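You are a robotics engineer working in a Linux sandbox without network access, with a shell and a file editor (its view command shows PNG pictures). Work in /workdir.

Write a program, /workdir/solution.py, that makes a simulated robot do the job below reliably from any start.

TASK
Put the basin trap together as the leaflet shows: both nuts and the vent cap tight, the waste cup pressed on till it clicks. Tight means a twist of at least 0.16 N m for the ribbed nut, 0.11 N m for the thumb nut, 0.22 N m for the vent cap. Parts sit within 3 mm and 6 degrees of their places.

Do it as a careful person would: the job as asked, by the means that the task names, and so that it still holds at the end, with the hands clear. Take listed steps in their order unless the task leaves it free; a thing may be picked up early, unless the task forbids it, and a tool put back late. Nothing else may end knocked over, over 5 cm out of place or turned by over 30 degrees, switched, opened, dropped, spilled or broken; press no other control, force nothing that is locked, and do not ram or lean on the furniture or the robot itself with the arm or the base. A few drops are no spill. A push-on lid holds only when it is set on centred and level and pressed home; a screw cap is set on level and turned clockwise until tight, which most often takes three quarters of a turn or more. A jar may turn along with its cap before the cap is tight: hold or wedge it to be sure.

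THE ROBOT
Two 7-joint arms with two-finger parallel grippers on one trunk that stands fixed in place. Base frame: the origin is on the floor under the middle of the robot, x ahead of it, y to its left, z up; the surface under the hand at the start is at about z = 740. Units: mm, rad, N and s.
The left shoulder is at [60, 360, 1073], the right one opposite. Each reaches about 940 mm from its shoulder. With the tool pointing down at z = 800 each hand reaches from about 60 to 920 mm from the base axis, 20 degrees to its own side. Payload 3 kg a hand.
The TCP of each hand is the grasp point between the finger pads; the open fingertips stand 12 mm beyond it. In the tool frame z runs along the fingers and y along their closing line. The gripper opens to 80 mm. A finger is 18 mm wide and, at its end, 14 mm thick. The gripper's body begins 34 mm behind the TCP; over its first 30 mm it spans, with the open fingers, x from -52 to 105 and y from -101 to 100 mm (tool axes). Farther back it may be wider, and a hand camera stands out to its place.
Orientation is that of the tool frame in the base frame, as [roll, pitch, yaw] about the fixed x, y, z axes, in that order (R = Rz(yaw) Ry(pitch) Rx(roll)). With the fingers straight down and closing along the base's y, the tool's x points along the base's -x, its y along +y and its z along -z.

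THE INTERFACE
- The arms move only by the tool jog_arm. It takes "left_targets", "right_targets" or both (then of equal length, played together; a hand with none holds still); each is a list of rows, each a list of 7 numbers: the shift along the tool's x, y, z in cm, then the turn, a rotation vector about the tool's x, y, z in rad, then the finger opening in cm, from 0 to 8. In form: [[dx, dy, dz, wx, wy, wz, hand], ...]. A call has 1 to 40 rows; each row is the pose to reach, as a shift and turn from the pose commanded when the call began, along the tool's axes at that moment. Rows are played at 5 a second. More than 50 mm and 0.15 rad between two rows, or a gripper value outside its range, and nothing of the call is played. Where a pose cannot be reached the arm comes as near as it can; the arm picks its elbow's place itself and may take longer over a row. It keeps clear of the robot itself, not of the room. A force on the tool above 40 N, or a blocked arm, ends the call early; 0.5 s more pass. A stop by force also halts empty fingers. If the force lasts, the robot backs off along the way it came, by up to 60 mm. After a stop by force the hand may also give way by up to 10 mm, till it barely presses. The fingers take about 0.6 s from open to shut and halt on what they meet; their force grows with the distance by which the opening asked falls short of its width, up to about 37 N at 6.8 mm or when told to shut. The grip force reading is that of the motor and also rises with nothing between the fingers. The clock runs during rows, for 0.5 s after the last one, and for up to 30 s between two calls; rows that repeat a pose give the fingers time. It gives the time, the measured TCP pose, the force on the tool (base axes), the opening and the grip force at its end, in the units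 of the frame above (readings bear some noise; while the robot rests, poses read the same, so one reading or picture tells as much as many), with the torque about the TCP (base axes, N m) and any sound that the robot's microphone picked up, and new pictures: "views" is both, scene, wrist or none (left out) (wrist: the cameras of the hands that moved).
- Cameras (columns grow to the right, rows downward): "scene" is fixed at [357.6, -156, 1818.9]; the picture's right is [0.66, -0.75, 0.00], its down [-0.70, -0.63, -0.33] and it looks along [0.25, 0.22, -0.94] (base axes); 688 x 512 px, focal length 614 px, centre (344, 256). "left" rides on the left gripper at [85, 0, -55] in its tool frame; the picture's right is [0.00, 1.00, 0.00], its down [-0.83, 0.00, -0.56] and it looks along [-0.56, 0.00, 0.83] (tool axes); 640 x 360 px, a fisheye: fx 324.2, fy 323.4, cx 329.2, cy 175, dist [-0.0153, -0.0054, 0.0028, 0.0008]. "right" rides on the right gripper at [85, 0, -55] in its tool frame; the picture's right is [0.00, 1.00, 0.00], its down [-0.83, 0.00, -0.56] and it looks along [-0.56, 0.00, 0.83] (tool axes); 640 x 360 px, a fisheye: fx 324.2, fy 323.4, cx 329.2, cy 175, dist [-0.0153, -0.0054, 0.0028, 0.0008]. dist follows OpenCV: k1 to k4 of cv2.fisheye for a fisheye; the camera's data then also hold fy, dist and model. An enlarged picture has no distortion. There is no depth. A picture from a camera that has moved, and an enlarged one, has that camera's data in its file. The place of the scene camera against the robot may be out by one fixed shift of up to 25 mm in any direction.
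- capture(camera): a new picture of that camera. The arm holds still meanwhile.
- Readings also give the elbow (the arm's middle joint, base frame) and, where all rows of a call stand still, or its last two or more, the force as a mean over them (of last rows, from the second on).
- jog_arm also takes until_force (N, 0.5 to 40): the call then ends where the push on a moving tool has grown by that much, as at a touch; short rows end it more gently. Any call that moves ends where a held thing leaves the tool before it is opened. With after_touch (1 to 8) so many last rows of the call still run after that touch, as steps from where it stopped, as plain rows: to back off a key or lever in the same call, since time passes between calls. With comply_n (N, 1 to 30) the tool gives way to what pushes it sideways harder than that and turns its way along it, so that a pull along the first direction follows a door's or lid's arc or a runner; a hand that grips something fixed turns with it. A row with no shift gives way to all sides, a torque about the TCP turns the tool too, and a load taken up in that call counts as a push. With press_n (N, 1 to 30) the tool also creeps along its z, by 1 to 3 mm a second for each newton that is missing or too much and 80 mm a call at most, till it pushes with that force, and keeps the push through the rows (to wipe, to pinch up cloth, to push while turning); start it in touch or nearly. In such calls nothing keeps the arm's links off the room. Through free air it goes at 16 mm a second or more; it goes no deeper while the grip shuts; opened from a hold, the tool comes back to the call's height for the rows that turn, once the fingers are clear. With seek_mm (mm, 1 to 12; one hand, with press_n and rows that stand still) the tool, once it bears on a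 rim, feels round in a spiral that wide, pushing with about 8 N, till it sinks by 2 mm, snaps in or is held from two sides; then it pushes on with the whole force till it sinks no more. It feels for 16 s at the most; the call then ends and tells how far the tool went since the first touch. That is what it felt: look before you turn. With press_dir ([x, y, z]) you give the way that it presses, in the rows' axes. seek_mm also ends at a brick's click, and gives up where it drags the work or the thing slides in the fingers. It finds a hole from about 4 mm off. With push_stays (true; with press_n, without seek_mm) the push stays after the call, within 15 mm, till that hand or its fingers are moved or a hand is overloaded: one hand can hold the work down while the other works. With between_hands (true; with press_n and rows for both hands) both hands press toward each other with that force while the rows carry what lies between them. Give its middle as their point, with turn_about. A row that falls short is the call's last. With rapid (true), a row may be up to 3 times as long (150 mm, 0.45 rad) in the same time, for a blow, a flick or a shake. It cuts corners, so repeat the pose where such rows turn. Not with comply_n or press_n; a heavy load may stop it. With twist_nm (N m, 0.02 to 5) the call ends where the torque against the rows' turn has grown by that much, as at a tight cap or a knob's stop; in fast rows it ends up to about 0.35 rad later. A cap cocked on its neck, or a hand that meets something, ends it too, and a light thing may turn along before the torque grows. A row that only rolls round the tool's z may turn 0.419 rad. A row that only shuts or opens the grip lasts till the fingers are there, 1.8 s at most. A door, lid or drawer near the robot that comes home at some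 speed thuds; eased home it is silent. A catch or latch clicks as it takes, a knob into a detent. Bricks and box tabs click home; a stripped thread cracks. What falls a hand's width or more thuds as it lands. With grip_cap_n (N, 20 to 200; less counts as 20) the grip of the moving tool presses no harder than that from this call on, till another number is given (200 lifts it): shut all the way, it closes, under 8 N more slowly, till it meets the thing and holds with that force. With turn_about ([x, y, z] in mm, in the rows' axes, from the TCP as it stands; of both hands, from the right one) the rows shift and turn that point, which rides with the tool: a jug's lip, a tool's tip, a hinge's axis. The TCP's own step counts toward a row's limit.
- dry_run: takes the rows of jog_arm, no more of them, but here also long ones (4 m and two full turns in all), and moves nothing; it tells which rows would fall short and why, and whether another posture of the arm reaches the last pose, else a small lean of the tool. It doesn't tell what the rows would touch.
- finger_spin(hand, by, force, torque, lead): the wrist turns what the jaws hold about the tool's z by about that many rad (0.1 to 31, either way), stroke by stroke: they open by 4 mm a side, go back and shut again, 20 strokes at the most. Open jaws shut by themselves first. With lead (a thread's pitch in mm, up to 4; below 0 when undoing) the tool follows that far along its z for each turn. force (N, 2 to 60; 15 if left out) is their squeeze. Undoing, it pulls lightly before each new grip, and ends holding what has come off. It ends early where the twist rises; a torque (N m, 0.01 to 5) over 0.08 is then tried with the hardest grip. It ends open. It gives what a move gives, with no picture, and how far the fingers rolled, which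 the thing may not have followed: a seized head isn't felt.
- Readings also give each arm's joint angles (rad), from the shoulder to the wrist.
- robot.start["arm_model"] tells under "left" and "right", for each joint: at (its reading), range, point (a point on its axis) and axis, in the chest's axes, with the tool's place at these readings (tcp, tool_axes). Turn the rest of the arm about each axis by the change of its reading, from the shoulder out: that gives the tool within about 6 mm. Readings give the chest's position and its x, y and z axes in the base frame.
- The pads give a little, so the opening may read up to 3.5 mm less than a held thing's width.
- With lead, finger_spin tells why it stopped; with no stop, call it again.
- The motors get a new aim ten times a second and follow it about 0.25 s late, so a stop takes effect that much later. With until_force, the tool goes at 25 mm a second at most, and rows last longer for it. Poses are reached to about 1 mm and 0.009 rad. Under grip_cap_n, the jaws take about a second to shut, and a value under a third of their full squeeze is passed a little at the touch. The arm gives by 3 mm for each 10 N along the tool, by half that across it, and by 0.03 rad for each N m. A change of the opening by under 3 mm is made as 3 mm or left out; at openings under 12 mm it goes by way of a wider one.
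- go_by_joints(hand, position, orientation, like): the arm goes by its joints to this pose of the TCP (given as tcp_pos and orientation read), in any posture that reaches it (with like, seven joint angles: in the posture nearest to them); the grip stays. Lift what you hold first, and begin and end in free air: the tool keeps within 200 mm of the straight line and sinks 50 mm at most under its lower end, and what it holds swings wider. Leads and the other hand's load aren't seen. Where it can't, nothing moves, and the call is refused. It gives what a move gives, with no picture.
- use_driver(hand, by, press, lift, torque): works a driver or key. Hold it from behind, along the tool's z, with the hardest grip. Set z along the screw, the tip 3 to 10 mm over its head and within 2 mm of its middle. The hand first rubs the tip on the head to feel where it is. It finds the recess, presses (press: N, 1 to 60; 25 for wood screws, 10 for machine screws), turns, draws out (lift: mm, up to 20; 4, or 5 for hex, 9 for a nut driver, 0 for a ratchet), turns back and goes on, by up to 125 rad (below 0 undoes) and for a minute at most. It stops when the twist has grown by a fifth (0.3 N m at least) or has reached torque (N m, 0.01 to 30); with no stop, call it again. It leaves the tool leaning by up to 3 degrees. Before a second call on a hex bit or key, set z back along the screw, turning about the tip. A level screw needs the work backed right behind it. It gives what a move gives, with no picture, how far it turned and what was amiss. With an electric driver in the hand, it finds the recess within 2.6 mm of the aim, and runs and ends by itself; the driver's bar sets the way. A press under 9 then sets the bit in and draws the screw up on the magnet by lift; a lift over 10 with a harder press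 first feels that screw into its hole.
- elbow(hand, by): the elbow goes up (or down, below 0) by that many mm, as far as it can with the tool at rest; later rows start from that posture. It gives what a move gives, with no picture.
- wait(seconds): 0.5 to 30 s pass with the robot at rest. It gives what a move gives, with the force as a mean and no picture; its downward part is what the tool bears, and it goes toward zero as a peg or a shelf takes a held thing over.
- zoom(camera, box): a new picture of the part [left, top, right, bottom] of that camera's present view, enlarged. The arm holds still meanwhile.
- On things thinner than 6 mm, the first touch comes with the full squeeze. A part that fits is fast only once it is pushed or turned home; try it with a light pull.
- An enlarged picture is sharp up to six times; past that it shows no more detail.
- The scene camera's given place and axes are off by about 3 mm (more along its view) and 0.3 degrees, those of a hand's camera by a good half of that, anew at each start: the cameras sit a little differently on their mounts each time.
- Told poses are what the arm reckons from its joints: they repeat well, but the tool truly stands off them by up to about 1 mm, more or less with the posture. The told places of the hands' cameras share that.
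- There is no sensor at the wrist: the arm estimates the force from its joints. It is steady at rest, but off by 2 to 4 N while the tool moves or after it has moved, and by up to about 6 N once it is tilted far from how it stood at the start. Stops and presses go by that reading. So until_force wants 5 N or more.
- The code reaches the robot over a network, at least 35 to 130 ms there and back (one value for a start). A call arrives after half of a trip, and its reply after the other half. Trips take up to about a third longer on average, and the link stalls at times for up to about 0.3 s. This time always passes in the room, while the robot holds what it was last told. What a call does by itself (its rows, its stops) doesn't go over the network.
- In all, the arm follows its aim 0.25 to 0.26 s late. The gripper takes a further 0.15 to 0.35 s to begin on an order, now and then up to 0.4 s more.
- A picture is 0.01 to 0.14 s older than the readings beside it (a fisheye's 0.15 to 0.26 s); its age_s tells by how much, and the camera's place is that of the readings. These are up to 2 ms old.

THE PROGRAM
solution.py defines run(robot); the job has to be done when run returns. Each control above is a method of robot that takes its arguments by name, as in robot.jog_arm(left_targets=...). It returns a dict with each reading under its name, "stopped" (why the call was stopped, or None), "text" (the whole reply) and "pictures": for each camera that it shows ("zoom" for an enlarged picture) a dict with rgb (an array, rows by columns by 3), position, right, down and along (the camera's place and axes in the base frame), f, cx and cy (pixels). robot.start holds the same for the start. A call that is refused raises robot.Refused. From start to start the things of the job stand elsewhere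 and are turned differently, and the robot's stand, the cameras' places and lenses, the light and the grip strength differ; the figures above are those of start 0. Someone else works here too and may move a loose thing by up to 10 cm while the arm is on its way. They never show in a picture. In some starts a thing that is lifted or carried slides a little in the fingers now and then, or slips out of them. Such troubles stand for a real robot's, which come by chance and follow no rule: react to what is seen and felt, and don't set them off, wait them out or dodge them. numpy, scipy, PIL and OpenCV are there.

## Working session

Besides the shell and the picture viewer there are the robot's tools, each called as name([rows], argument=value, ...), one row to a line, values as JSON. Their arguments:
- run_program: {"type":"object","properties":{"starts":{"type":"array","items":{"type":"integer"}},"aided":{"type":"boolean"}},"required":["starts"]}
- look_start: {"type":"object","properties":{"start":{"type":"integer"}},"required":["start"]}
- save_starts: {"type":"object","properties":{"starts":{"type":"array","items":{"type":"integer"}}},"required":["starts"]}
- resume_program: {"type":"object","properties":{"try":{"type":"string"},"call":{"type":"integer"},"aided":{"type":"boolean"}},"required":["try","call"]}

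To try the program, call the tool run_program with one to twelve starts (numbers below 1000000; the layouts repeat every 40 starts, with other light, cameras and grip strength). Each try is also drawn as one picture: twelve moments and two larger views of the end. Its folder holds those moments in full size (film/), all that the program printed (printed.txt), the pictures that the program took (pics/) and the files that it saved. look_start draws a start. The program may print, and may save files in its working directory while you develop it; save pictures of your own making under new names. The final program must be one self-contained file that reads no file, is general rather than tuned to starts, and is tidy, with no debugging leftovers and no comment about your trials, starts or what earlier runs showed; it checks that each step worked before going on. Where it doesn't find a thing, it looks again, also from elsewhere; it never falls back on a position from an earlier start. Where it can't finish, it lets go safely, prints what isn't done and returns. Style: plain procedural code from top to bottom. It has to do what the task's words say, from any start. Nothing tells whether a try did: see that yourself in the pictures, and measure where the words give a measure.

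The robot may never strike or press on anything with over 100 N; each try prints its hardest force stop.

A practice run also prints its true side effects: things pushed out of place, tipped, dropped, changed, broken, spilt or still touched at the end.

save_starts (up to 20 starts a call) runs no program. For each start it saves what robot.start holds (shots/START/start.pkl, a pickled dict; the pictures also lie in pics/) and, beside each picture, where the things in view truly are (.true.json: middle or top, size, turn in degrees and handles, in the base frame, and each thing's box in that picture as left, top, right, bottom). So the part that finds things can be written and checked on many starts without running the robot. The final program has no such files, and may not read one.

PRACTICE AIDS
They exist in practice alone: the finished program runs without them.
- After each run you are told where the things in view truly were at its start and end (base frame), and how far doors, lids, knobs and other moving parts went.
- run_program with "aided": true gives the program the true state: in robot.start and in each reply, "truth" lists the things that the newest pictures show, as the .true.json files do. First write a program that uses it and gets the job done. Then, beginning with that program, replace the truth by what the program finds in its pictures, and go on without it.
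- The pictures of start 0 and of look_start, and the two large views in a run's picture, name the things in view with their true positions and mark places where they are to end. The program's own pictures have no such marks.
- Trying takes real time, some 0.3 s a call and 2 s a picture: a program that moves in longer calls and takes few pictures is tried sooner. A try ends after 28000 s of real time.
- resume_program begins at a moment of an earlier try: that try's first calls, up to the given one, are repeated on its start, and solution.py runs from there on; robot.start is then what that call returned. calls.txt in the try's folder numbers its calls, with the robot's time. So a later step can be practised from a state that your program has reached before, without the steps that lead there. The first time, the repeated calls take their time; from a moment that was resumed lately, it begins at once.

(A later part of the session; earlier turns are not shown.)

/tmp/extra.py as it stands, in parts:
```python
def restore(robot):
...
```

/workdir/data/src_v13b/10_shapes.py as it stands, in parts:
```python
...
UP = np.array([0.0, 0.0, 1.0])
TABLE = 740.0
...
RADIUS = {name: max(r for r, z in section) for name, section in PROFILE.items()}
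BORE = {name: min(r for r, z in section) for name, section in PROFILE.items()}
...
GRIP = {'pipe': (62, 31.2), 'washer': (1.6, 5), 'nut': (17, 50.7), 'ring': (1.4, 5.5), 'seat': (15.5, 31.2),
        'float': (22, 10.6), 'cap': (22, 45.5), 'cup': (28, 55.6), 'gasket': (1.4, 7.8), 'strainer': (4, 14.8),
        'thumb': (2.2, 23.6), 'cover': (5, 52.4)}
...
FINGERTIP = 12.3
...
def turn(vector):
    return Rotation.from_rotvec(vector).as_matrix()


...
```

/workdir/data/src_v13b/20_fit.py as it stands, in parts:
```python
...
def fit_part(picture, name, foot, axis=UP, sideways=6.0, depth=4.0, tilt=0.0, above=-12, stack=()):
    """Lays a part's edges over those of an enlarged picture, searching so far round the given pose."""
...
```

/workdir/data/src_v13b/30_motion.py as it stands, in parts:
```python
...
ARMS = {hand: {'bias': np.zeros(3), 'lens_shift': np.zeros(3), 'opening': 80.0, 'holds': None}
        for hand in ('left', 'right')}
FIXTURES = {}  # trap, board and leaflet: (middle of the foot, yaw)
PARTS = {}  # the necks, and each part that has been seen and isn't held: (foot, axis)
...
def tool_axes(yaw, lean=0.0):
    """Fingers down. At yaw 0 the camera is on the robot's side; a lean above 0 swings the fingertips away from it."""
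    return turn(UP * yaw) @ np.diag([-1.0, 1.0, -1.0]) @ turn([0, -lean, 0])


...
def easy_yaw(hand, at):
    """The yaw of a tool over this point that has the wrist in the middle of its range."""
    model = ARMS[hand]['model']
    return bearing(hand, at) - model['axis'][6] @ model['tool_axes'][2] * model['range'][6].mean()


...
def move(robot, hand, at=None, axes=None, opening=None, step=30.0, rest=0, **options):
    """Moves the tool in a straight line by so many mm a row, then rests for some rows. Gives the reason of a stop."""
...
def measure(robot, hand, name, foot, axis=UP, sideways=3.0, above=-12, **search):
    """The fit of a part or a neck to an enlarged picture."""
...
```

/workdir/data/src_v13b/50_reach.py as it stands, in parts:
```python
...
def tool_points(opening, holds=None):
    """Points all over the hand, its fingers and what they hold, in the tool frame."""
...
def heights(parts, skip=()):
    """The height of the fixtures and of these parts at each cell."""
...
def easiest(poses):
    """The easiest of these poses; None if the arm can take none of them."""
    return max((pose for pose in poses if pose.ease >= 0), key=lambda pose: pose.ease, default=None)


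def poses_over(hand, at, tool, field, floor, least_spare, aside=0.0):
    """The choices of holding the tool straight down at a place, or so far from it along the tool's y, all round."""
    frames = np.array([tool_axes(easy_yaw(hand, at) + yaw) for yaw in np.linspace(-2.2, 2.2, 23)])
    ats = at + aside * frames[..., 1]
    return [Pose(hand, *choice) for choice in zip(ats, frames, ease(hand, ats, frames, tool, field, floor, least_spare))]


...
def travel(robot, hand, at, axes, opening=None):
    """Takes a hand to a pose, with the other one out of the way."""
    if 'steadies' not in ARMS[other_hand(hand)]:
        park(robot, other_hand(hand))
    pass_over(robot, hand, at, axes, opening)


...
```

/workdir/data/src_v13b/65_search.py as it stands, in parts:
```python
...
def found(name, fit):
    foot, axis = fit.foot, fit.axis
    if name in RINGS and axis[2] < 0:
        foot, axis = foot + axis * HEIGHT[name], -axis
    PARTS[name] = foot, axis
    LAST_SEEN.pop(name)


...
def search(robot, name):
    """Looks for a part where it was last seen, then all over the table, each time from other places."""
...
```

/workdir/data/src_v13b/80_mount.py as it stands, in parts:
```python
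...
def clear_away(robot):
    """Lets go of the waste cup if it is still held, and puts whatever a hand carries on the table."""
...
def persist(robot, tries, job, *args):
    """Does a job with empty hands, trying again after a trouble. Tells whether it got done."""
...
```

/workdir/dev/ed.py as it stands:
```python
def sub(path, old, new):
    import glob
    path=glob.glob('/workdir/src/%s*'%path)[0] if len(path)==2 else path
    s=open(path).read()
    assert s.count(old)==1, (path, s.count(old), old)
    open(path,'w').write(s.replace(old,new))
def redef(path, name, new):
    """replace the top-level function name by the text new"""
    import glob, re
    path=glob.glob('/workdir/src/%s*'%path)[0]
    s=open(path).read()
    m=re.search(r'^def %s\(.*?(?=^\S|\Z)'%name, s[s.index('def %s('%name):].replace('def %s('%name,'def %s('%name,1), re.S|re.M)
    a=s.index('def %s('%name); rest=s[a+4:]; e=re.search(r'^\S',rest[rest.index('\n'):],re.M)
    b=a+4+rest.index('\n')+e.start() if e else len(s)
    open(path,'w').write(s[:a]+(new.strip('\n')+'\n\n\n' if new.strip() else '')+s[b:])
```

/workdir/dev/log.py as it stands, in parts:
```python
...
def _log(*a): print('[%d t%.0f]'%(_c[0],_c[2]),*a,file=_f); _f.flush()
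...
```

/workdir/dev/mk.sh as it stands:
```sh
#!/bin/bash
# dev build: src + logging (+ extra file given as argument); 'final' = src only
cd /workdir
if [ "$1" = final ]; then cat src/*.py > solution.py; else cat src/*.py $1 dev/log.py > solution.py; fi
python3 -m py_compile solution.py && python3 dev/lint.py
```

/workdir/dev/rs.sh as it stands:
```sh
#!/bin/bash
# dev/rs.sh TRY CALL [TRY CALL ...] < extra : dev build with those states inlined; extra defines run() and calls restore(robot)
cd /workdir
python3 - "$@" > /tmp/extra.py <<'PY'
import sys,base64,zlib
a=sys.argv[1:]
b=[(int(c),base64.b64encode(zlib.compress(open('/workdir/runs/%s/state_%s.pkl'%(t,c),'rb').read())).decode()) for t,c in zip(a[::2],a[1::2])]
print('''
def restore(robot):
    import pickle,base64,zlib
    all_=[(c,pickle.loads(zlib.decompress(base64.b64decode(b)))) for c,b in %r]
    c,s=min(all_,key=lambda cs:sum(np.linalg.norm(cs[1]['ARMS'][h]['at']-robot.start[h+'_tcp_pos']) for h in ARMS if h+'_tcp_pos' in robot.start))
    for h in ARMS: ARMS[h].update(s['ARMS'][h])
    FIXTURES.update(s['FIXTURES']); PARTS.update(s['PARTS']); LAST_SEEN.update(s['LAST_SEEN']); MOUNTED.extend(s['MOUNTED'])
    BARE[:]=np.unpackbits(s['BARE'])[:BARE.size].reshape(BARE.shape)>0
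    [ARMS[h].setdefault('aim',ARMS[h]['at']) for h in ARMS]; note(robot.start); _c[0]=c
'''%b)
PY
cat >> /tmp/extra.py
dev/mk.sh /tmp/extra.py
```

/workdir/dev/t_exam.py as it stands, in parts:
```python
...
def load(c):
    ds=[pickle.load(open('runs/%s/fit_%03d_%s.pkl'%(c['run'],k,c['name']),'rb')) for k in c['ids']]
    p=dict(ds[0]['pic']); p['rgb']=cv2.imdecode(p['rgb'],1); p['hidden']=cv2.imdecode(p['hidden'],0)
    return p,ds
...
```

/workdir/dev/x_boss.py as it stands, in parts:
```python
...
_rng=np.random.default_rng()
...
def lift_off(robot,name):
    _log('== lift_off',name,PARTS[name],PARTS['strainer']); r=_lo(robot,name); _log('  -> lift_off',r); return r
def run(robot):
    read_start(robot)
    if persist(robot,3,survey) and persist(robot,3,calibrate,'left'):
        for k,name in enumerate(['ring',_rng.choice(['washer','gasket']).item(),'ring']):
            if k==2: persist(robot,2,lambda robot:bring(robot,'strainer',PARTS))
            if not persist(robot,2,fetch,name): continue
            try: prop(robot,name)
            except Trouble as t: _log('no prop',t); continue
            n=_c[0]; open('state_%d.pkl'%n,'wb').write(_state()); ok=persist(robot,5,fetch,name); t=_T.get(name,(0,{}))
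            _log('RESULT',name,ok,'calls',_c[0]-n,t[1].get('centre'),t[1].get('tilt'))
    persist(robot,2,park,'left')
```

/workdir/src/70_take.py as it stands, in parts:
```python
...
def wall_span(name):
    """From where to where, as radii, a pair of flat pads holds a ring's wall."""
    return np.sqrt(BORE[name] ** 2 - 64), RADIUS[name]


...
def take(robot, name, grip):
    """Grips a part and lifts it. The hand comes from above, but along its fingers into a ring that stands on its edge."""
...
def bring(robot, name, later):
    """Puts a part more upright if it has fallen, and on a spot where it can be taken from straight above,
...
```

```bash
cd /workdir; ls runs/095_start751/state_*; dev/rs.sh 095_start751 48 <<'E'
def run(robot):
    restore(robot); name='ring'; hand='left'; arm=ARMS[hand]
    search(robot,name)
    for tag,opening,cap,dz,step,uf in (('shut20',0,20,4,2,None),('m8',38.8,20,4,2,None),('deep',42.8,20,3.0,2,None),('deepshut',0,20,3.0,2,None),('light',45,20,3.3,2,None)):
        foot=PARTS[name][0]; at=np.r_[foot[:2],757+dz+FINGERTIP]; axes=tool_axes(easy_yaw(hand,at))
        travel(robot,hand,at+UP*30,axes,61)
        fit=measure(robot,hand,name,np.r_[foot[:2],760],sideways=8,depth=1,above=-99); at[:2]=fit.foot[:2]; PARTS[name]=fit.foot,UP
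        move(robot,hand,at,axes,step=4,rest=2,until_force=6)
        move(robot,hand,opening=opening,rest=6,grip_cap_n=cap)
        measure(robot,hand,name,fit.foot,sideways=8,depth=1,above=-99)
        s=move(robot,hand,at+UP*5,axes,step=step,rest=2)
        measure(robot,hand,name,fit.foot,sideways=8,depth=1,above=-99)
        s=s or move(robot,hand,at+UP*14,axes,step=step,rest=2)
        measure(robot,hand,name,fit.foot,sideways=8,depth=1,above=-99)
        _log('VARIANT',tag,s,arm['width'],_T[name][1]['centre'])
        if not s: move(robot,hand,at+UP,axes,step=3)
        move(robot,hand,opening=61,rest=4); move(robot,hand,at+UP*30,axes,step=8)
E
```

```text
runs/095_start751/state_357.pkl
runs/095_start751/state_400.pkl
runs/095_start751/state_48.pkl
unused: []
longest line 5495
```

resume_program(try="095_start751", call=48, aided=true)

```text
start 751: the program ran to its end; ended at 245 s after 65 calls; force stops 0; side effects: none; picture: runs/096_start751/film.png
truly, at the start (base frame, mm): inlet pipe middle [486.0, 464.0, 782.0], turned 79.0 degrees; blue washer middle [773.0, 303.0, 761.0], turned -107.0 degrees; red ring middle [844.0, 532.0, 759.0], turned -107.0 degrees; valve seat middle [583.0, -234.0, 752.0], turned -89.0 degrees; valve float middle [578.0, -27.0, 756.0], turned -114.0 degrees; black gasket middle [796.0, 378.0, 760.0], turned -107.0 degrees; strainer middle [821.0, 459.0, 762.0], turned -107.0 degrees; drain cover middle [481.0, -194.0, 751.0], turned -165.0 degrees; ribbed nut middle [760.0, 134.0, 753.0], turned -123.0 degrees; vent cap middle [716.0, -152.0, 761.0], turned -118.0 degrees; waste cup middle [442.0, 371.0, 774.0], turned 171.0 degrees; thumb nut middle [634.0, -161.0, 746.0], turned 174.0 degrees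; leaflet middle [961.0, 10.0, 873.0], turned -75.0 degrees
truly, at the end (base frame, mm): inlet pipe middle [486.0, 464.0, 782.0], turned 79.0 degrees; blue washer middle [773.0, 303.0, 761.0], turned -107.0 degrees; red ring middle [823.0, 465.0, 762.0], turned -142.0 degrees; valve seat middle [583.0, -234.0, 752.0], turned -89.0 degrees; valve float middle [578.0, -27.0, 756.0], turned -114.0 degrees; black gasket middle [796.0, 378.0, 760.0], turned -107.0 degrees; strainer middle [822.0, 459.0, 762.0], turned -107.0 degrees; drain cover middle [481.0, -194.0, 751.0], turned -165.0 degrees; ribbed nut middle [760.0, 134.0, 753.0], turned -123.0 degrees; vent cap middle [716.0, -152.0, 761.0], turned -118.0 degrees; waste cup middle [442.0, 371.0, 774.0], turned 171.0 degrees; thumb nut middle [634.0, -161.0, 746.0], turned 174.0 degrees; ribbed board middle [808.0, 416.0, 748.0], turned -107.0 degrees
```

```bash
cd /workdir; grep -v "FIT.*examine" runs/096_start751/log.txt | cut -c1-220 | tail -52; python3 - <<'E'
from PIL import Image, ImageDraw
import glob
fs=sorted(glob.glob('runs/096_start751/pics/*zoom.png'))[-20:]
W,H=350,270
im=Image.new('RGB',(W*4,H*5))
for i,n in enumerate(fs):
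    a=Image.open(n).convert('RGB'); a.thumbnail((W,H))
    im.paste(a,((i%4)*W,(i//4)*H))
im.save('data/m096.png')
E
```

```text
[64 t162]   FIT 11 run ring [823.52 463.57 764.12] d(tool) [-0.  -0.2 -4.9] tilt [-0.   0.1] up 0 share 0.99 sup 76 col 0.91  true [823.0, 464.0, 767.0] tilt 0
[65 t165] run<run  l [823.6 463.6 782.3] w 36.4 F [-1.8  0.6 -0.5]  ['stopped in row 3 (left hand): the held thing left the tool; the commanded pose is now the measured one']
[66 t165]   FIT 12 run ring [824.16 463.51 758.95] d(tool) [-0.6  0.1  0.3] tilt [-0.   0.1] up 0 share 0.91 sup 63 col 0.91  true [823.0, 464.0, 762.0] tilt 0
[66 t165] VARIANT shut20 stopped in row 3 (left hand): the held thing left the tool; the commanded pose is now the measured one 36.4 [823.0, 464.0, 762.0]
[67 t168] run<run  l [823.6 463.7 782.2] w 60.5 F [-1.7  0.6 -0.5]  
[68 t169] run<run  l [823.2 464.  802.8] w 60.5 F [-2.1 -0.2 -0.8]  
[70 t171]   FIT 13 run ring [823.36 463.95 758.92] d(tool) [ 0.3 -0.   1.1] tilt [-0.   0.1] up 0 share 0.98 sup 84 col 0.95  true [823.0, 464.0, 762.0] tilt 0
[71 t175] run<run  l [823.6 463.9 773.1] w 60.5 F [ 1.9  0.3 -0.2] {'until_force': 6} 
[72 t178] run<run  l [823.6 464.  773.3] w 45.0 F [ 1.9  0.4 -0.2]  
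[73 t178]   FIT 14 run ring [824.05 463.65 759.02] d(tool) [-0.7  0.2 -0.1] tilt [-0.   0.1] up 0 share 0.92 sup 65 col 0.89  true [824.0, 464.0, 762.0] tilt 0
[74 t180] run<run  l [823.7 464.2 778.7] w 45.0 F [-0.4  1.7 -1.2]  
[75 t180]   FIT 15 run ring [824.16 464.03 764.29] d(tool) [-0.6  0.6 -5.4] tilt [-0.   0.1] up 0 share 0.94 sup 66 col 0.85  true [824.0, 464.0, 768.0] tilt 0
[76 t182] run<run  l [823.5 464.4 783.6] w 38.2 F [ 0.7  0.1 -1.6]  ['stopped in row 3 (left hand): the held thing left the tool; the commanded pose is now the measured one']
[77 t182]   FIT 16 run ring [824.63 463.84 758.87] d(tool) [-1.1  0.7  0. ] tilt [-0.  -0.4] up 0 share 0.89 sup 62 col 0.92  true [824.0, 464.0, 762.0] tilt 0
[77 t182] VARIANT m8 stopped in row 3 (left hand): the held thing left the tool; the commanded pose is now the measured one 38.2 [824.0, 464.0, 762.0]
[78 t186] run<run  l [823.5 464.4 783.5] w 61.2 F [ 0.8  0.1 -1.8]  
[79 t187] run<run  l [823.6 464.4 802.7] w 61.2 F [-1.   1.6 -2. ]  
[81 t189]   FIT 17 run ring [824.24 464.57 759.24] d(tool) [-0.3  1.   0.8] tilt [-0.   0.1] up 0 share 0.98 sup 85 col 0.92  true [824.0, 464.0, 762.0] tilt 0
[82 t192] run<run  l [824.1 464.4 772.6] w 61.2 F [ 0.1  1.9 -2.2] {'until_force': 6} 
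[83 t195] run<run  l [824.1 464.5 772.8] w 45.4 F [-0.5  0.5 -1.2]  
[84 t195]   FIT 18 run ring [823.83 464.72 758.92] d(tool) [ 0.4 -0.1  0.3] tilt [-0.1 -0.3] up 0 share 0.93 sup 64 col 0.89  true [824.0, 465.0, 762.0] tilt 0
[85 t197] run<run  l [824.5 464.4 776.8] w 45.4 F [-3.   0.2 -1.1]  
[86 t197]   FIT 19 run ring [824.06 464.81 763.12] d(tool) [ 0.3  0.1 -3.9] tilt [0.  0.2] up 0 share 0.99 sup 76 col 0.90  true [824.0, 465.0, 766.0] tilt 0
[87 t200] run<run  l [824.5 464.3 782.7] w 43.2 F [-0.9  0.8 -2. ]  ['stopped in row 4 (left hand): the held thing left the tool; the commanded pose is now the measured one']
[88 t200]   FIT 20 run ring [824.01 464.93 759.08] d(tool) [0.4 0.1 0.2] tilt [0.  0.2] up 0 share 0.90 sup 67 col 0.90  true [823.0, 465.0, 762.0] tilt 0
[88 t200] VARIANT deep stopped in row 4 (left hand): the held thing left the tool; the commanded pose is now the measured one 43.2 [823.0, 465.0, 762.0]
[89 t203] run<run  l [824.4 464.3 782.4] w 61.2 F [-0.9  0.9 -2. ]  
[90 t204] run<run  l [824.3 464.6 801.8] w 61.2 F [-0.7 -0.4 -1.5]  
[92 t206]   FIT 21 run ring [823.64 465.44 759.12] d(tool) [1.  0.3 0.9] tilt [0.  0.2] up 0 share 0.97 sup 83 col 0.94  true [823.0, 465.0, 762.0] tilt 0
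[93 t210] run<run  l [823.6 465.5 772.6] w 61.2 F [ 1.1 -1.3  0. ] {'until_force': 6} 
[94 t212] run<run  l [823.6 465.5 772.7] w 44.6 F [ 1.1 -1.2  0. ]  
[95 t212]   FIT 22 run ring [823.93 465.33 758.86] d(tool) [-0.3  0.1  0.3] tilt [ 0.  -0.3] up 0 share 0.91 sup 63 col 0.88  true [824.0, 465.0, 762.0] tilt 0
[96 t216] run<run  l [823.7 465.3 777.7] w 44.6 F [-0.7 -0.2 -1.3]  
[97 t216]   FIT 23 run ring [823.89 465.54 763.77] d(tool) [-0.1  0.2 -4.6] tilt [0.  0.2] up 0 share 0.98 sup 73 col 0.87  true [824.0, 465.0, 767.0] tilt 0
[98 t219] run<run  l [823.7 465.5 782.8] w 34.6 F [-0.1 -0.7  0.7]  ['stopped in row 4 (left hand): the held thing left the tool; the commanded pose is now the measured one']
[99 t219]   FIT 24 run ring [824.06 464.31 758.8 ] d(tool) [-1.  -0.7  0.3] tilt [-0.1 -0.1] up 0 share 0.87 sup 53 col 0.87  true [823.0, 465.0, 762.0] tilt 0
[99 t219] VARIANT deepshut stopped in row 4 (left hand): the held thing left the tool; the commanded pose is now the measured one 34.6 [823.0, 465.0, 762.0]
[100 t222] run<run  l [823.7 465.5 782.7] w 61.6 F [-2.3  0.4 -1.1]  
[101 t223] run<run  l [823.7 465.4 802.2] w 61.6 F [ 0.9 -0.3 -2. ]  
[103 t225]   FIT 25 run ring [823.39 465.18 759.06] d(tool) [ 0.  -0.4  0.9] tilt [-0.1 -0.1] up 0 share 0.96 sup 81 col 0.92  true [823.0, 465.0, 762.0] tilt 0
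[104 t229] run<run  l [823.4 465.6 773.3] w 61.6 F [-0.7  0.6 -1.8] {'until_force': 6} 
[105 t232] run<run  l [823.3 465.8 773.1] w 46.4 F [-2.2  1.  -1.4]  
[106 t232]   FIT 26 run ring [823.71 465.23 758.86] d(tool) [-0.2  0.2  0.2] tilt [0.2 0.2] up 0 share 0.92 sup 64 col 0.88  true [823.0, 465.0, 762.0] tilt 0
[107 t235] run<run  l [823.3 465.  777.6] w 46.4 F [-0.5  0.7 -1. ]  
[108 t235]   FIT 27 run ring [823.65 465.1  758.93] d(tool) [-0.3  0.1  0.1] tilt [ 0.2 -0.1] up 0 share 0.91 sup 65 col 0.89  true [823.0, 465.0, 762.0] tilt 0
[109 t238] run<run  l [823.6 465.6 786.8] w 46.4 F [ 0.2 -0.3  1.2]  
[110 t238]   FIT 28 run ring [823.77 465.49 758.88] d(tool) [-0.1  0.5  0.2] tilt [-0.3 -0.1] up 0 share 0.89 sup 66 col 0.91  true [823.0, 465.0, 762.0] tilt 0
[110 t238] VARIANT light None 46.4 [823.0, 465.0, 762.0]
[111 t241] run<run  l [823.9 465.4 773.6] w 46.4 F [-2.1  1.1 -0.7]  
[112 t243] run<run  l [823.8 465.3 773.6] w 61.6 F [-2.3  1.2 -0.8]  
[113 t245] run<run  l [823.4 464.8 802. ] w 61.6 F [-0.5  1.1 -1.7]  
[113 t245] END mounted 0 real 129 s cpu 33 s
```

View /workdir/data/m096.png

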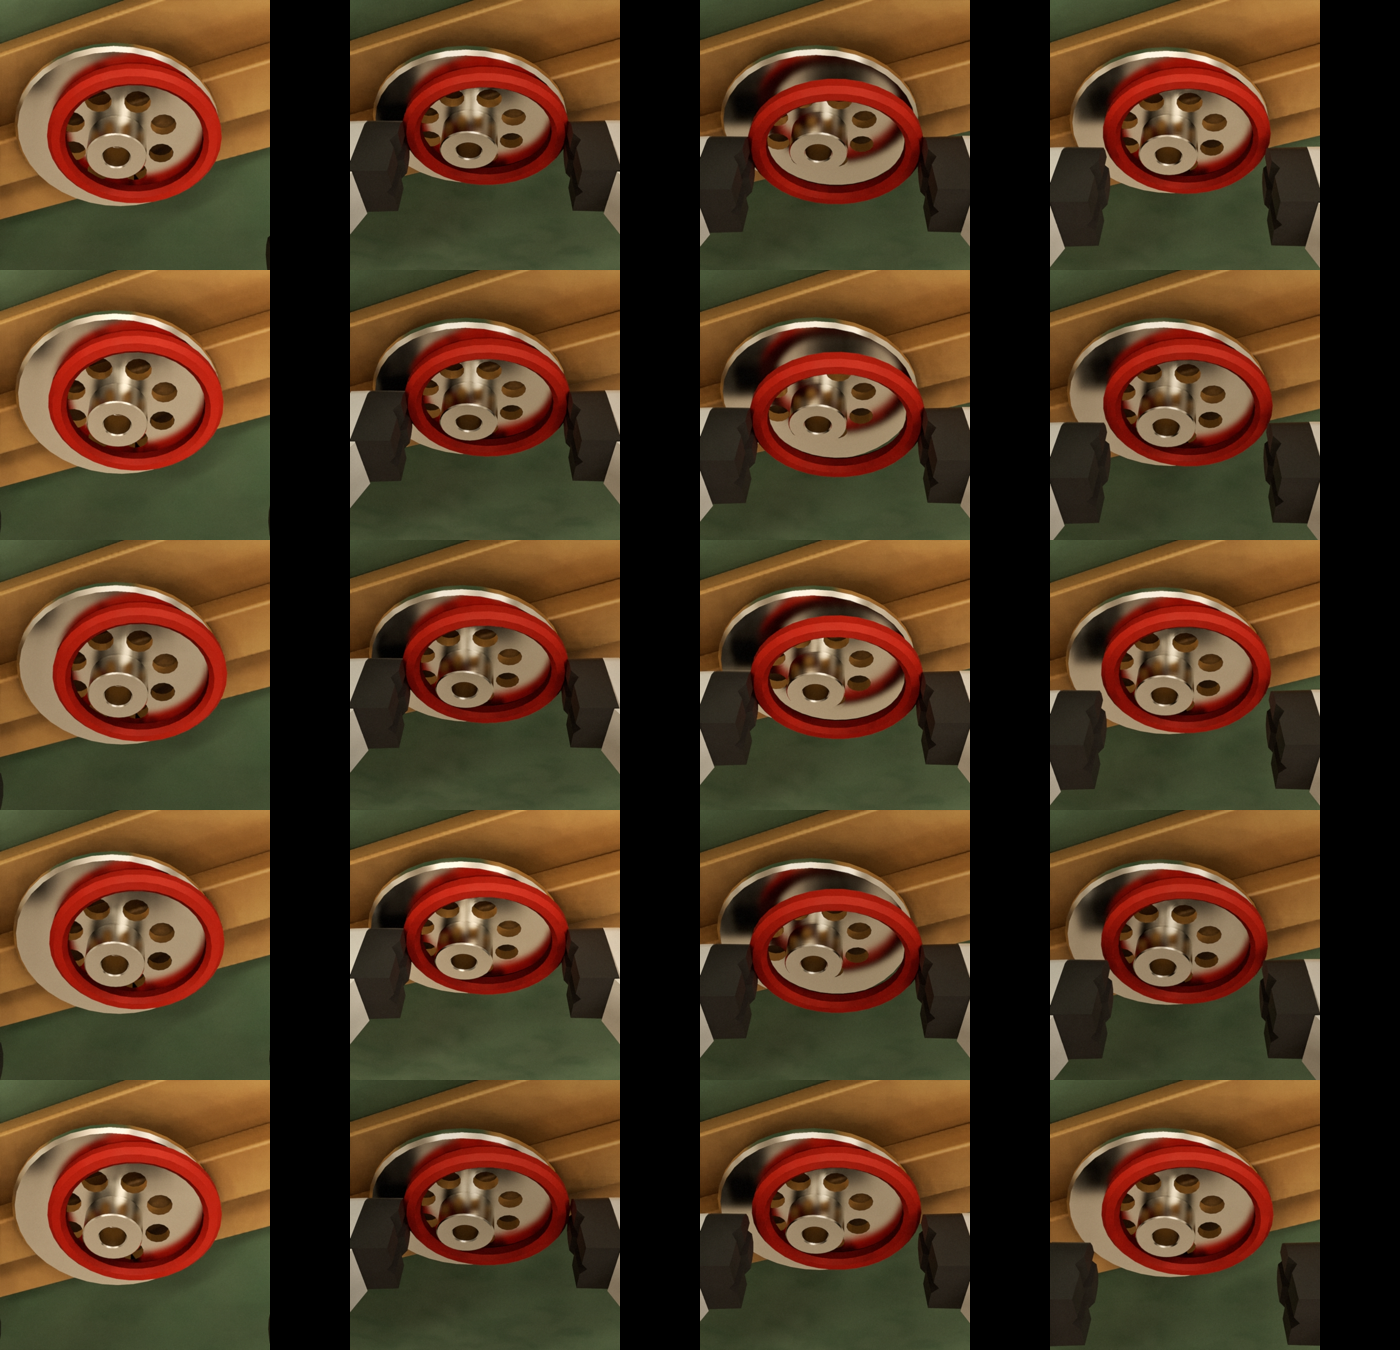

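```bash
cd /workdir; sed -n '/^def fit_part/,/^def /p' src/20_fit.py | head -70; cat > dev/t_boss.py <<'E'
import sys,glob,pickle,re,numpy as np,cv2
sys.path.insert(0,'dev')
src=''.join(open(f).read() for f in sorted(glob.glob('src/*.py'))); exec(src)
np.set_printoptions(suppress=True,precision=1)
rng=np.random.default_rng(1)
for run in ['096_start751','095_start758','095_start765','095_start772','095_start755','095_start753']:
    seen=None;n=0
    for f in sorted(glob.glob(f'runs/{run}/fit_*_ring.pkl'),key=lambda f:int(f.split('_')[-2])):
        d=pickle.load(open(f,'rb'))
        if d['who'] not in('examine','run'): continue
        key=tuple(d['pic']['position'])
        if key==seen: continue
        seen=key; n+=1
        if n%4!=1 or n>30: continue
        p=d['pic']; p['rgb']=cv2.imdecode(p['rgb'],1); p['hidden']=cv2.imdecode(p['hidden'],0)
        ring=d['out'][0]; z=757 if ring[2]>752 else 740
        fits=[fit_part(dict(p),'strainer',np.r_[ring[:2]+rng.uniform(-3,3,2),z],UP,12,1,0,-99) for _ in range(2)]
        print(run,n,ring,[(x.foot,round(x.share,2),round(x.support)) for x in fits])
E
python3 dev/t_boss.py
```

```text
def fit_part(picture, name, foot, axis=UP, sideways=6.0, depth=4.0, tilt=0.0, above=-12, stack=()):
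    """Lays a part's edges over those of an enlarged picture, searching so far round the given pose."""
    if 'edges' not in picture:
        picture['edges'] = edge_maps(picture['rgb'])
    smooth, maps, grain = picture['edges']
    hidden = np.pad(picture['hidden'][3:-3, 3:-3], 3, constant_values=1)
    limit = np.array(hidden.shape[::-1]) - 1
    frame = swing(UP, axis)
    top = foot + axis * HEIGHT[name]
    sight = swing(UP, unit(top - picture['position']))
    px_per_mm = picture['f'] / ((top - picture['position']) @ picture['along'])
    span = np.array([sideways, sideways, depth, tilt, tilt])
    lever = max(RADIUS[name], 0.5 * (HEIGHT[name] - max(above, 0)))
    per_mm = np.array([1, 1, np.linalg.norm(top - picture['position']) / lever, 1.5 / lever, 1.5 / lever])

    def poses(x):
        return top + x[:, :3] @ sight.T, frame @ turn(np.c_[x[:, 3:], np.zeros(len(x))])

    def pixels(x, points):
        tops, frames = poses(x)
        return project(picture, tops[:, None] + (points - UP * HEIGHT[name]) @ frames.transpose(0, 2, 1))

    def edges(x):
        tops, frames = poses(x[None])
        eye = (picture['position'] - tops[0]) @ frames[0] + UP * HEIGHT[name]
        points, tangents, weights = visible_edges(name, eye, above, stack)
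        at = pixels(x[None], points)[0]
        normals = unit(pixels(x[None], points + 0.1 * tangents)[0] - at)[:, ::-1] * [1, -1]
        u, v = np.clip(at.round(), 0, limit).astype(int).T
        keep = hidden[v, u] == 0
        return points[keep], normals[keep], weights[keep]

    def scores(x, seen, spread):
        (points, normals, weights), (wide, shrink) = seen, spread
        bins = np.round(np.arctan2(normals[:, 1], normals[:, 0]) * 12 / np.pi).astype(int) % 12
        at = np.clip(pixels(x, points) / shrink + 1.5, 0, np.array(wide.shape[:0:-1]) - 1).astype(int)
        return wide[bins, at[..., 1], at[..., 0]] @ weights / max(weights.sum(), 1)

    def snap(x, seen, reach):
        points, normals, weights = seen
        at = pixels(x[None], points)[0]
        steps = np.arange(-reach - 1.5, reach + 1.6, 0.5)
        line = (at[:, None] + normals[:, None] * steps[:, None]).astype(np.float32)
        along = normals[:, None, ::-1].astype(np.float32) * np.float32([1, -1])
        colours = sum(cv2.remap(smooth, line + k * along, None, cv2.INTER_LINEAR) for k in (-4, -2, 0, 2, 4)) / 5
        slope = np.linalg.norm(colours[:, 4:] - colours[:, :-4], axis=2) / 2
        before, here, after = slope[:, :-2], slope[:, 1:-1], slope[:, 2:]
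        peaks = np.where((here >= before) & (here > after), here, 0)
        pick = np.arange(len(at)), (peaks * np.exp(-(steps[3:-3] / reach) ** 2)).argmax(1)
        shift = steps[3:-3][pick[1]] + 0.25 * (after - before)[pick] / np.maximum((2 * here - before - after)[pick], 1e-6)
        clear = np.clip(peaks[pick] / (0.5 + grain) - 0.7, 0, 1)
        return at + normals * np.where(clear > 0, shift, 0)[:, None], clear

    random = np.random.default_rng(0)
    cloud = random.uniform(-1, 1, (2500, 5)) * span * random.choice([0.3, 1, 1], (2500, 5))
    best = np.zeros(5)
    for blur in (1.6, 0.8, 0.4, 0.2, 0.1):
        if blur > 0.4 and (span / per_mm).max() < 3 * blur:
            continue
        spread = spread_maps(maps, max(blur * px_per_mm, 1.0))
        for _ in range(3):
            seen = edges(best)
            if len(seen[0]) < 15:
                return Fit(foot, axis, 0.0, -99.0)
            leaders = cloud[np.argsort(-scores(cloud, seen, spread))[:30]]
            best = leaders[0]
            noise = random.normal(0, 1, (600, 5)) * np.minimum(blur * per_mm, span / 2)
            noise *= random.choice([0.3, 0.7, 1.5], (600, 1))
            cloud = np.clip(np.vstack([leaders, np.tile(leaders, (20, 1)) + noise]), -1.2 * span, 1.2 * span)
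    seen = points, normals, weights = edges(best)
096_start751 1 [823.7 463.9 759.1] [(array([821.7, 459.3, 756.2]), np.float64(0.85), 51), (array([821.7, 459.3, 756.2]), np.float64(0.85), 52)]
096_start751 5 [824.2 463.5 759. ] [(array([822. , 458.9, 756.4]), np.float64(0.91), 52), (array([821.9, 458.9, 756.4]), np.float64(0.93), 55)]
096_start751 9 [824.6 463.8 758.9] [(array([821.8, 458.8, 756.6]), np.float64(0.9), 51), (array([821.8, 458.8, 756.6]), np.float64(0.9), 51)]
096_start751 13 [824.  464.9 759.1] [(array([821.5, 459.6, 757.4]), np.float64(0.64), 15), (array([821.7, 459.3, 756.7]), np.float64(0.89), 50)]
096_start751 17 [824.1 464.3 758.8] [(array([821.5, 459. , 757.1]), np.float64(0.76), 30), (array([821.7, 458.8, 756.5]), np.float64(0.92), 52)]
096_start751 21 [823.8 465.5 758.9] [(array([821.9, 459.5, 756. ]), np.float64(0.87), 50), (array([820.7, 461. , 757.5]), np.float64(0.58), -5)]
095_start758 1 [653.5 266.7 759.3] [(array([655.5, 267.4, 756.5]), np.float64(0.94), 69), (array([655.5, 267.4, 756.5]), np.float64(0.94), 69)]
095_start758 5 [651.4 266.1 759.5] [(array([655.5, 267.3, 756.4]), np.float64(0.83), 50), (array([655.5, 267.2, 756.1]), np.float64(0.83), 51)]
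095_start758 9 [649.  265.2 759.4] [(array([655.5, 267. , 756.1]), np.float64(0.86), 55), (array([655.5, 267. , 756.1]), np.float64(0.84), 51)]
095_start758 13 [645.4 264.3 759.4] [(array([652.3, 264.5, 754.1]), np.float64(0.66), -4), (array([651.8, 263.8, 753.6]), np.float64(0.55), -9)]
095_start758 17 [384.9 110.8 746.1] [(array([391.9, 111.7, 739.4]), np.float64(0.6), -14), (array([392.4, 109.9, 740.1]), np.float64(0.59), -12)]
095_start758 21 [388.2 121.4 746.2] [(array([387.7, 121.9, 740.8]), np.float64(0.67), 1), (array([387.7, 121.9, 740.8]), np.float64(0.67), 1)]
095_start758 25 [395.2 118.3 746.4] [(array([392.5, 117.5, 740.6]), np.float64(0.69), 1), (array([392.9, 117.9, 739.5]), np.float64(0.53), -22)]
095_start765 1 [687.  455.3 759.7] [(array([683.4, 454. , 756.6]), np.float64(0.8), 45), (array([683.4, 454. , 756.5]), np.float64(0.8), 46)]
095_start765 5 [781.6 439.2 742.5] [(array([781.2, 439. , 739.5]), np.float64(0.85), 56), (array([781.3, 439. , 739.5]), np.float64(0.84), 55)]
095_start765 9 [784.7 438.5 742.5] [(array([784.4, 438.4, 739.5]), np.float64(0.85), 56), (array([784.3, 438.4, 739.5]), np.float64(0.85), 55)]
095_start772 1 [642.8 303.8 759.7] [(array([641.8, 303.1, 756.6]), np.float64(0.87), 58), (array([641.8, 303.1, 756.7]), np.float64(0.87), 58)]
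095_start772 5 [640.3 302.3 759.1] [(array([641.7, 303.2, 756.4]), np.float64(0.86), 57), (array([641.7, 303.2, 756.3]), np.float64(0.87), 59)]
095_start772 9 [639.3 298.1 759.6] [(array([640.5, 302.2, 755.8]), np.float64(0.79), 38), (array([640.7, 300.5, 753.9]), np.float64(0.68), -2)]
095_start772 13 [633.3 297.6 759.3] [(array([640.3, 302.8, 756.5]), np.float64(0.78), 11), (array([640.3, 302.8, 756.5]), np.float64(0.78), 12)]
095_start772 17 [529.3 226.1 742.5] [(array([537.4, 227.4, 738.2]), np.float64(0.73), 23), (array([537.5, 227.3, 738.1]), np.float64(0.68), 14)]
095_start772 21 [527.3 224.7 742.3] [(array([534.7, 226.2, 736.3]), np.float64(0.62), -12), (array([534.7, 226.4, 736.3]), np.float64(0.63), -7)]
095_start772 25 [526.6 225.5 742.4] [(array([531.9, 226.9, 735.5]), np.float64(0.52), -30), (array([533.4, 227.6, 736.2]), np.float64(0.62), -10)]
095_start755 1 [789.  401.6 759.7] [(array([789.3, 400.3, 756.3]), np.float64(0.92), 63), (array([789.3, 400.3, 756.5]), np.float64(0.94), 70)]
095_start755 5 [786.7 400.3 760.1] [(array([789.1, 400.6, 757.3]), np.float64(0.83), 53), (array([789.1, 400.6, 757.3]), np.float64(0.88), 60)]
095_start755 9 [785.8 401.  759.6] [(array([787.9, 400.4, 756.8]), np.float64(0.92), 66), (array([787.9, 400.4, 756.8]), np.float64(0.92), 66)]
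095_start755 13 [783.7 402.2 759.4] [(array([787.7, 400.4, 755.9]), np.float64(0.83), 47), (array([787.7, 400.4, 755.9]), np.float64(0.83), 47)]
095_start755 17 [781.1 399.8 759.8] [(array([787.1, 400. , 756.3]), np.float64(0.75), 33), (array([787. , 399. , 755.1]), np.float64(0.52), -15)]
095_start755 21 [778.8 396.8 759.7] [(array([787.1, 399.7, 755.7]), np.float64(0.78), 32), (array([786.6, 398.1, 753.8]), np.float64(0.54), -23)]
095_start755 25 [776.7 397.5 759.2] [(array([784. , 398.7, 753. ]), np.float64(0.61), -13), (array([784.1, 399.1, 753.8]), np.float64(0.63), -11)]
095_start755 29 [524.  107.5 742.4] [(array([531.5, 103.9, 735.3]), np.float64(0.79), 12), (array([531.3, 103.8, 735.2]), np.float64(0.77), 11)]
095_start753 1 [755.1 467.8 759.7] [(array([755.7, 468.4, 756.6]), np.float64(0.97), 76), (array([755.7, 468.4, 756.6]), np.float64(0.97), 76)]
095_start753 5 [752.8 465.7 759.5] [(array([755.7, 468.5, 756.5]), np.float64(0.86), 53), (array([755.6, 468.6, 756.5]), np.float64(0.87), 54)]
095_start753 9 [749.  464.9 759.8] [(array([754.8, 468.7, 756.6]), np.float64(0.82), 50), (array([754.8, 468.7, 756.6]), np.float64(0.82), 50)]
095_start753 13 [746.6 464.8 759.3] [(array([754.3, 468.5, 756.1]), np.float64(0.89), 63), (array([754.3, 468.3, 755.7]), np.float64(0.87), 53)]
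095_start753 17 [746.2 465.7 759.5] [(array([754.4, 468.2, 755.8]), np.float64(0.86), 49), (array([754.2, 466.6, 754.3]), np.float64(0.69), 3)]
095_start753 21 [745.2 468.1 759.3] [(array([753.9, 468.5, 756.1]), np.float64(0.87), 59), (array([753.9, 468.5, 756. ]), np.float64(0.88), 59)]
095_start753 25 [745.  467.  759.6] [(array([753.7, 468.1, 755.6]), np.float64(0.8), 37), (array([753.7, 468.5, 756.1]), np.float64(0.9), 61)]
095_start753 29 [743.8 467.6 759.3] [(array([752.8, 468.3, 755.9]), np.float64(0.9), 61), (array([752.8, 468.2, 755.7]), np.float64(0.88), 55)]
```

```bash
cd /workdir; python3 - <<'E'
import sys; sys.path.insert(0,'dev')
from ed import *
redef('70','lift_off','''def lift_off(robot, name):
    """Takes a ring off the strainer and puts it on the table. Tells whether a way to do so was found.

    It is first slid against the boss, which makes room for a finger at its other side: along the board's rib if may be."""
    boss, field = PARTS['strainer'][0] + UP * 3, heights(PARTS, [name, 'strainer'])
    rib, over = turn(UP * FIXTURES['board'][1])[:, 1], UP * (GRIP[name][0] + FINGERTIP)
    pose = easiest(pose._replace(ease=pose.ease * (1 + abs(pose.axes[:, 1] @ rib))) for hand in ARMS
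                   for pose in poses_over(hand, boss + over, tool_points(80), field, TABLE, 4))
    if not pose:
        return False
    hand, at, axes, _ = pose
    travel(robot, hand, at + UP * 30, axes, 2 * RADIUS[name] + 14)
    fit = measure(robot, hand, 'strainer', PARTS['strainer'][0], sideways=6, depth=1, above=-99)
    if fit.support > 10:
        boss[:2] = fit.foot[:2]
    lies = np.r_[PARTS[name][0][:2], boss[2]]
    side = axes[:, 1] * np.copysign(1, (lies - boss) @ axes[:, 1])
    PARTS[name] = boss + side * (BORE[name] - 8), UP
    if not move(robot, hand, lies + over, axes, step=4, rest=2, until_force=6):
        move(robot, hand, opening=2 * RADIUS[name] - 4, rest=6, grip_cap_n=20)
        move(robot, hand, PARTS[name][0] + over, axes, step=2, rest=2)
        move(robot, hand, opening=2 * RADIUS[name] + 6, rest=4)
    move(robot, hand, ARMS[hand]['at'] + UP * 30, step=10)
    take(robot, name, pose._replace(at=PARTS[name][0] + over + side * (np.mean(wall_span(name)) + 1.5)))
    clear_away(robot)
    return True
''')
E
python3 - <<'E'
s=open('/workdir/dev/x_boss.py').read()
s=s.replace("['ring',_rng.choice(['washer','gasket']).item(),'ring']","['ring','ring','ring']")
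s=s.replace("if k==2: persist(robot,2,lambda robot:bring(robot,'strainer',PARTS))","if k==2: persist(robot,1,lambda robot:bring(robot,'strainer',PARTS))")
s=s.replace("            if not persist(robot,2,fetch,name): continue","            if 'strainer' not in PARTS or not (any(a['holds'] for a in ARMS.values()) or persist(robot,2,fetch,name)): break")
s=s.replace("ok=persist(robot,5,fetch,name)","ok=persist(robot,3,fetch,name)")
s=s.replace("t[1].get('tilt'))\n","t[1].get('tilt'))\n            if not ok: break\n")
open('/workdir/dev/x_boss.py','w').write(s)
E
tail -14 dev/x_boss.py; dev/mk.sh final; dev/mk.sh dev/x_boss.py
```

```text
def lift_off(robot,name):
    _log('== lift_off',name,PARTS[name],PARTS['strainer']); r=_lo(robot,name); _log('  -> lift_off',r); return r
def run(robot):
    read_start(robot)
    if persist(robot,3,survey) and persist(robot,3,calibrate,'left'):
        for k,name in enumerate(['ring','ring','ring']):
            if k==2: persist(robot,1,lambda robot:bring(robot,'strainer',PARTS))
            if 'strainer' not in PARTS or not (any(a['holds'] for a in ARMS.values()) or persist(robot,2,fetch,name)): break
            try: prop(robot,name)
            except Trouble as t: _log('no prop',t); continue
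            n=_c[0]; open('state_%d.pkl'%n,'wb').write(_state()); ok=persist(robot,3,fetch,name); t=_T.get(name,(0,{}))
            _log('RESULT',name,ok,'calls',_c[0]-n,t[1].get('centre'),t[1].get('tilt'))
            if not ok: break
    persist(robot,2,park,'left')
unused: []
longest line 124
unused: []
longest line 160
```

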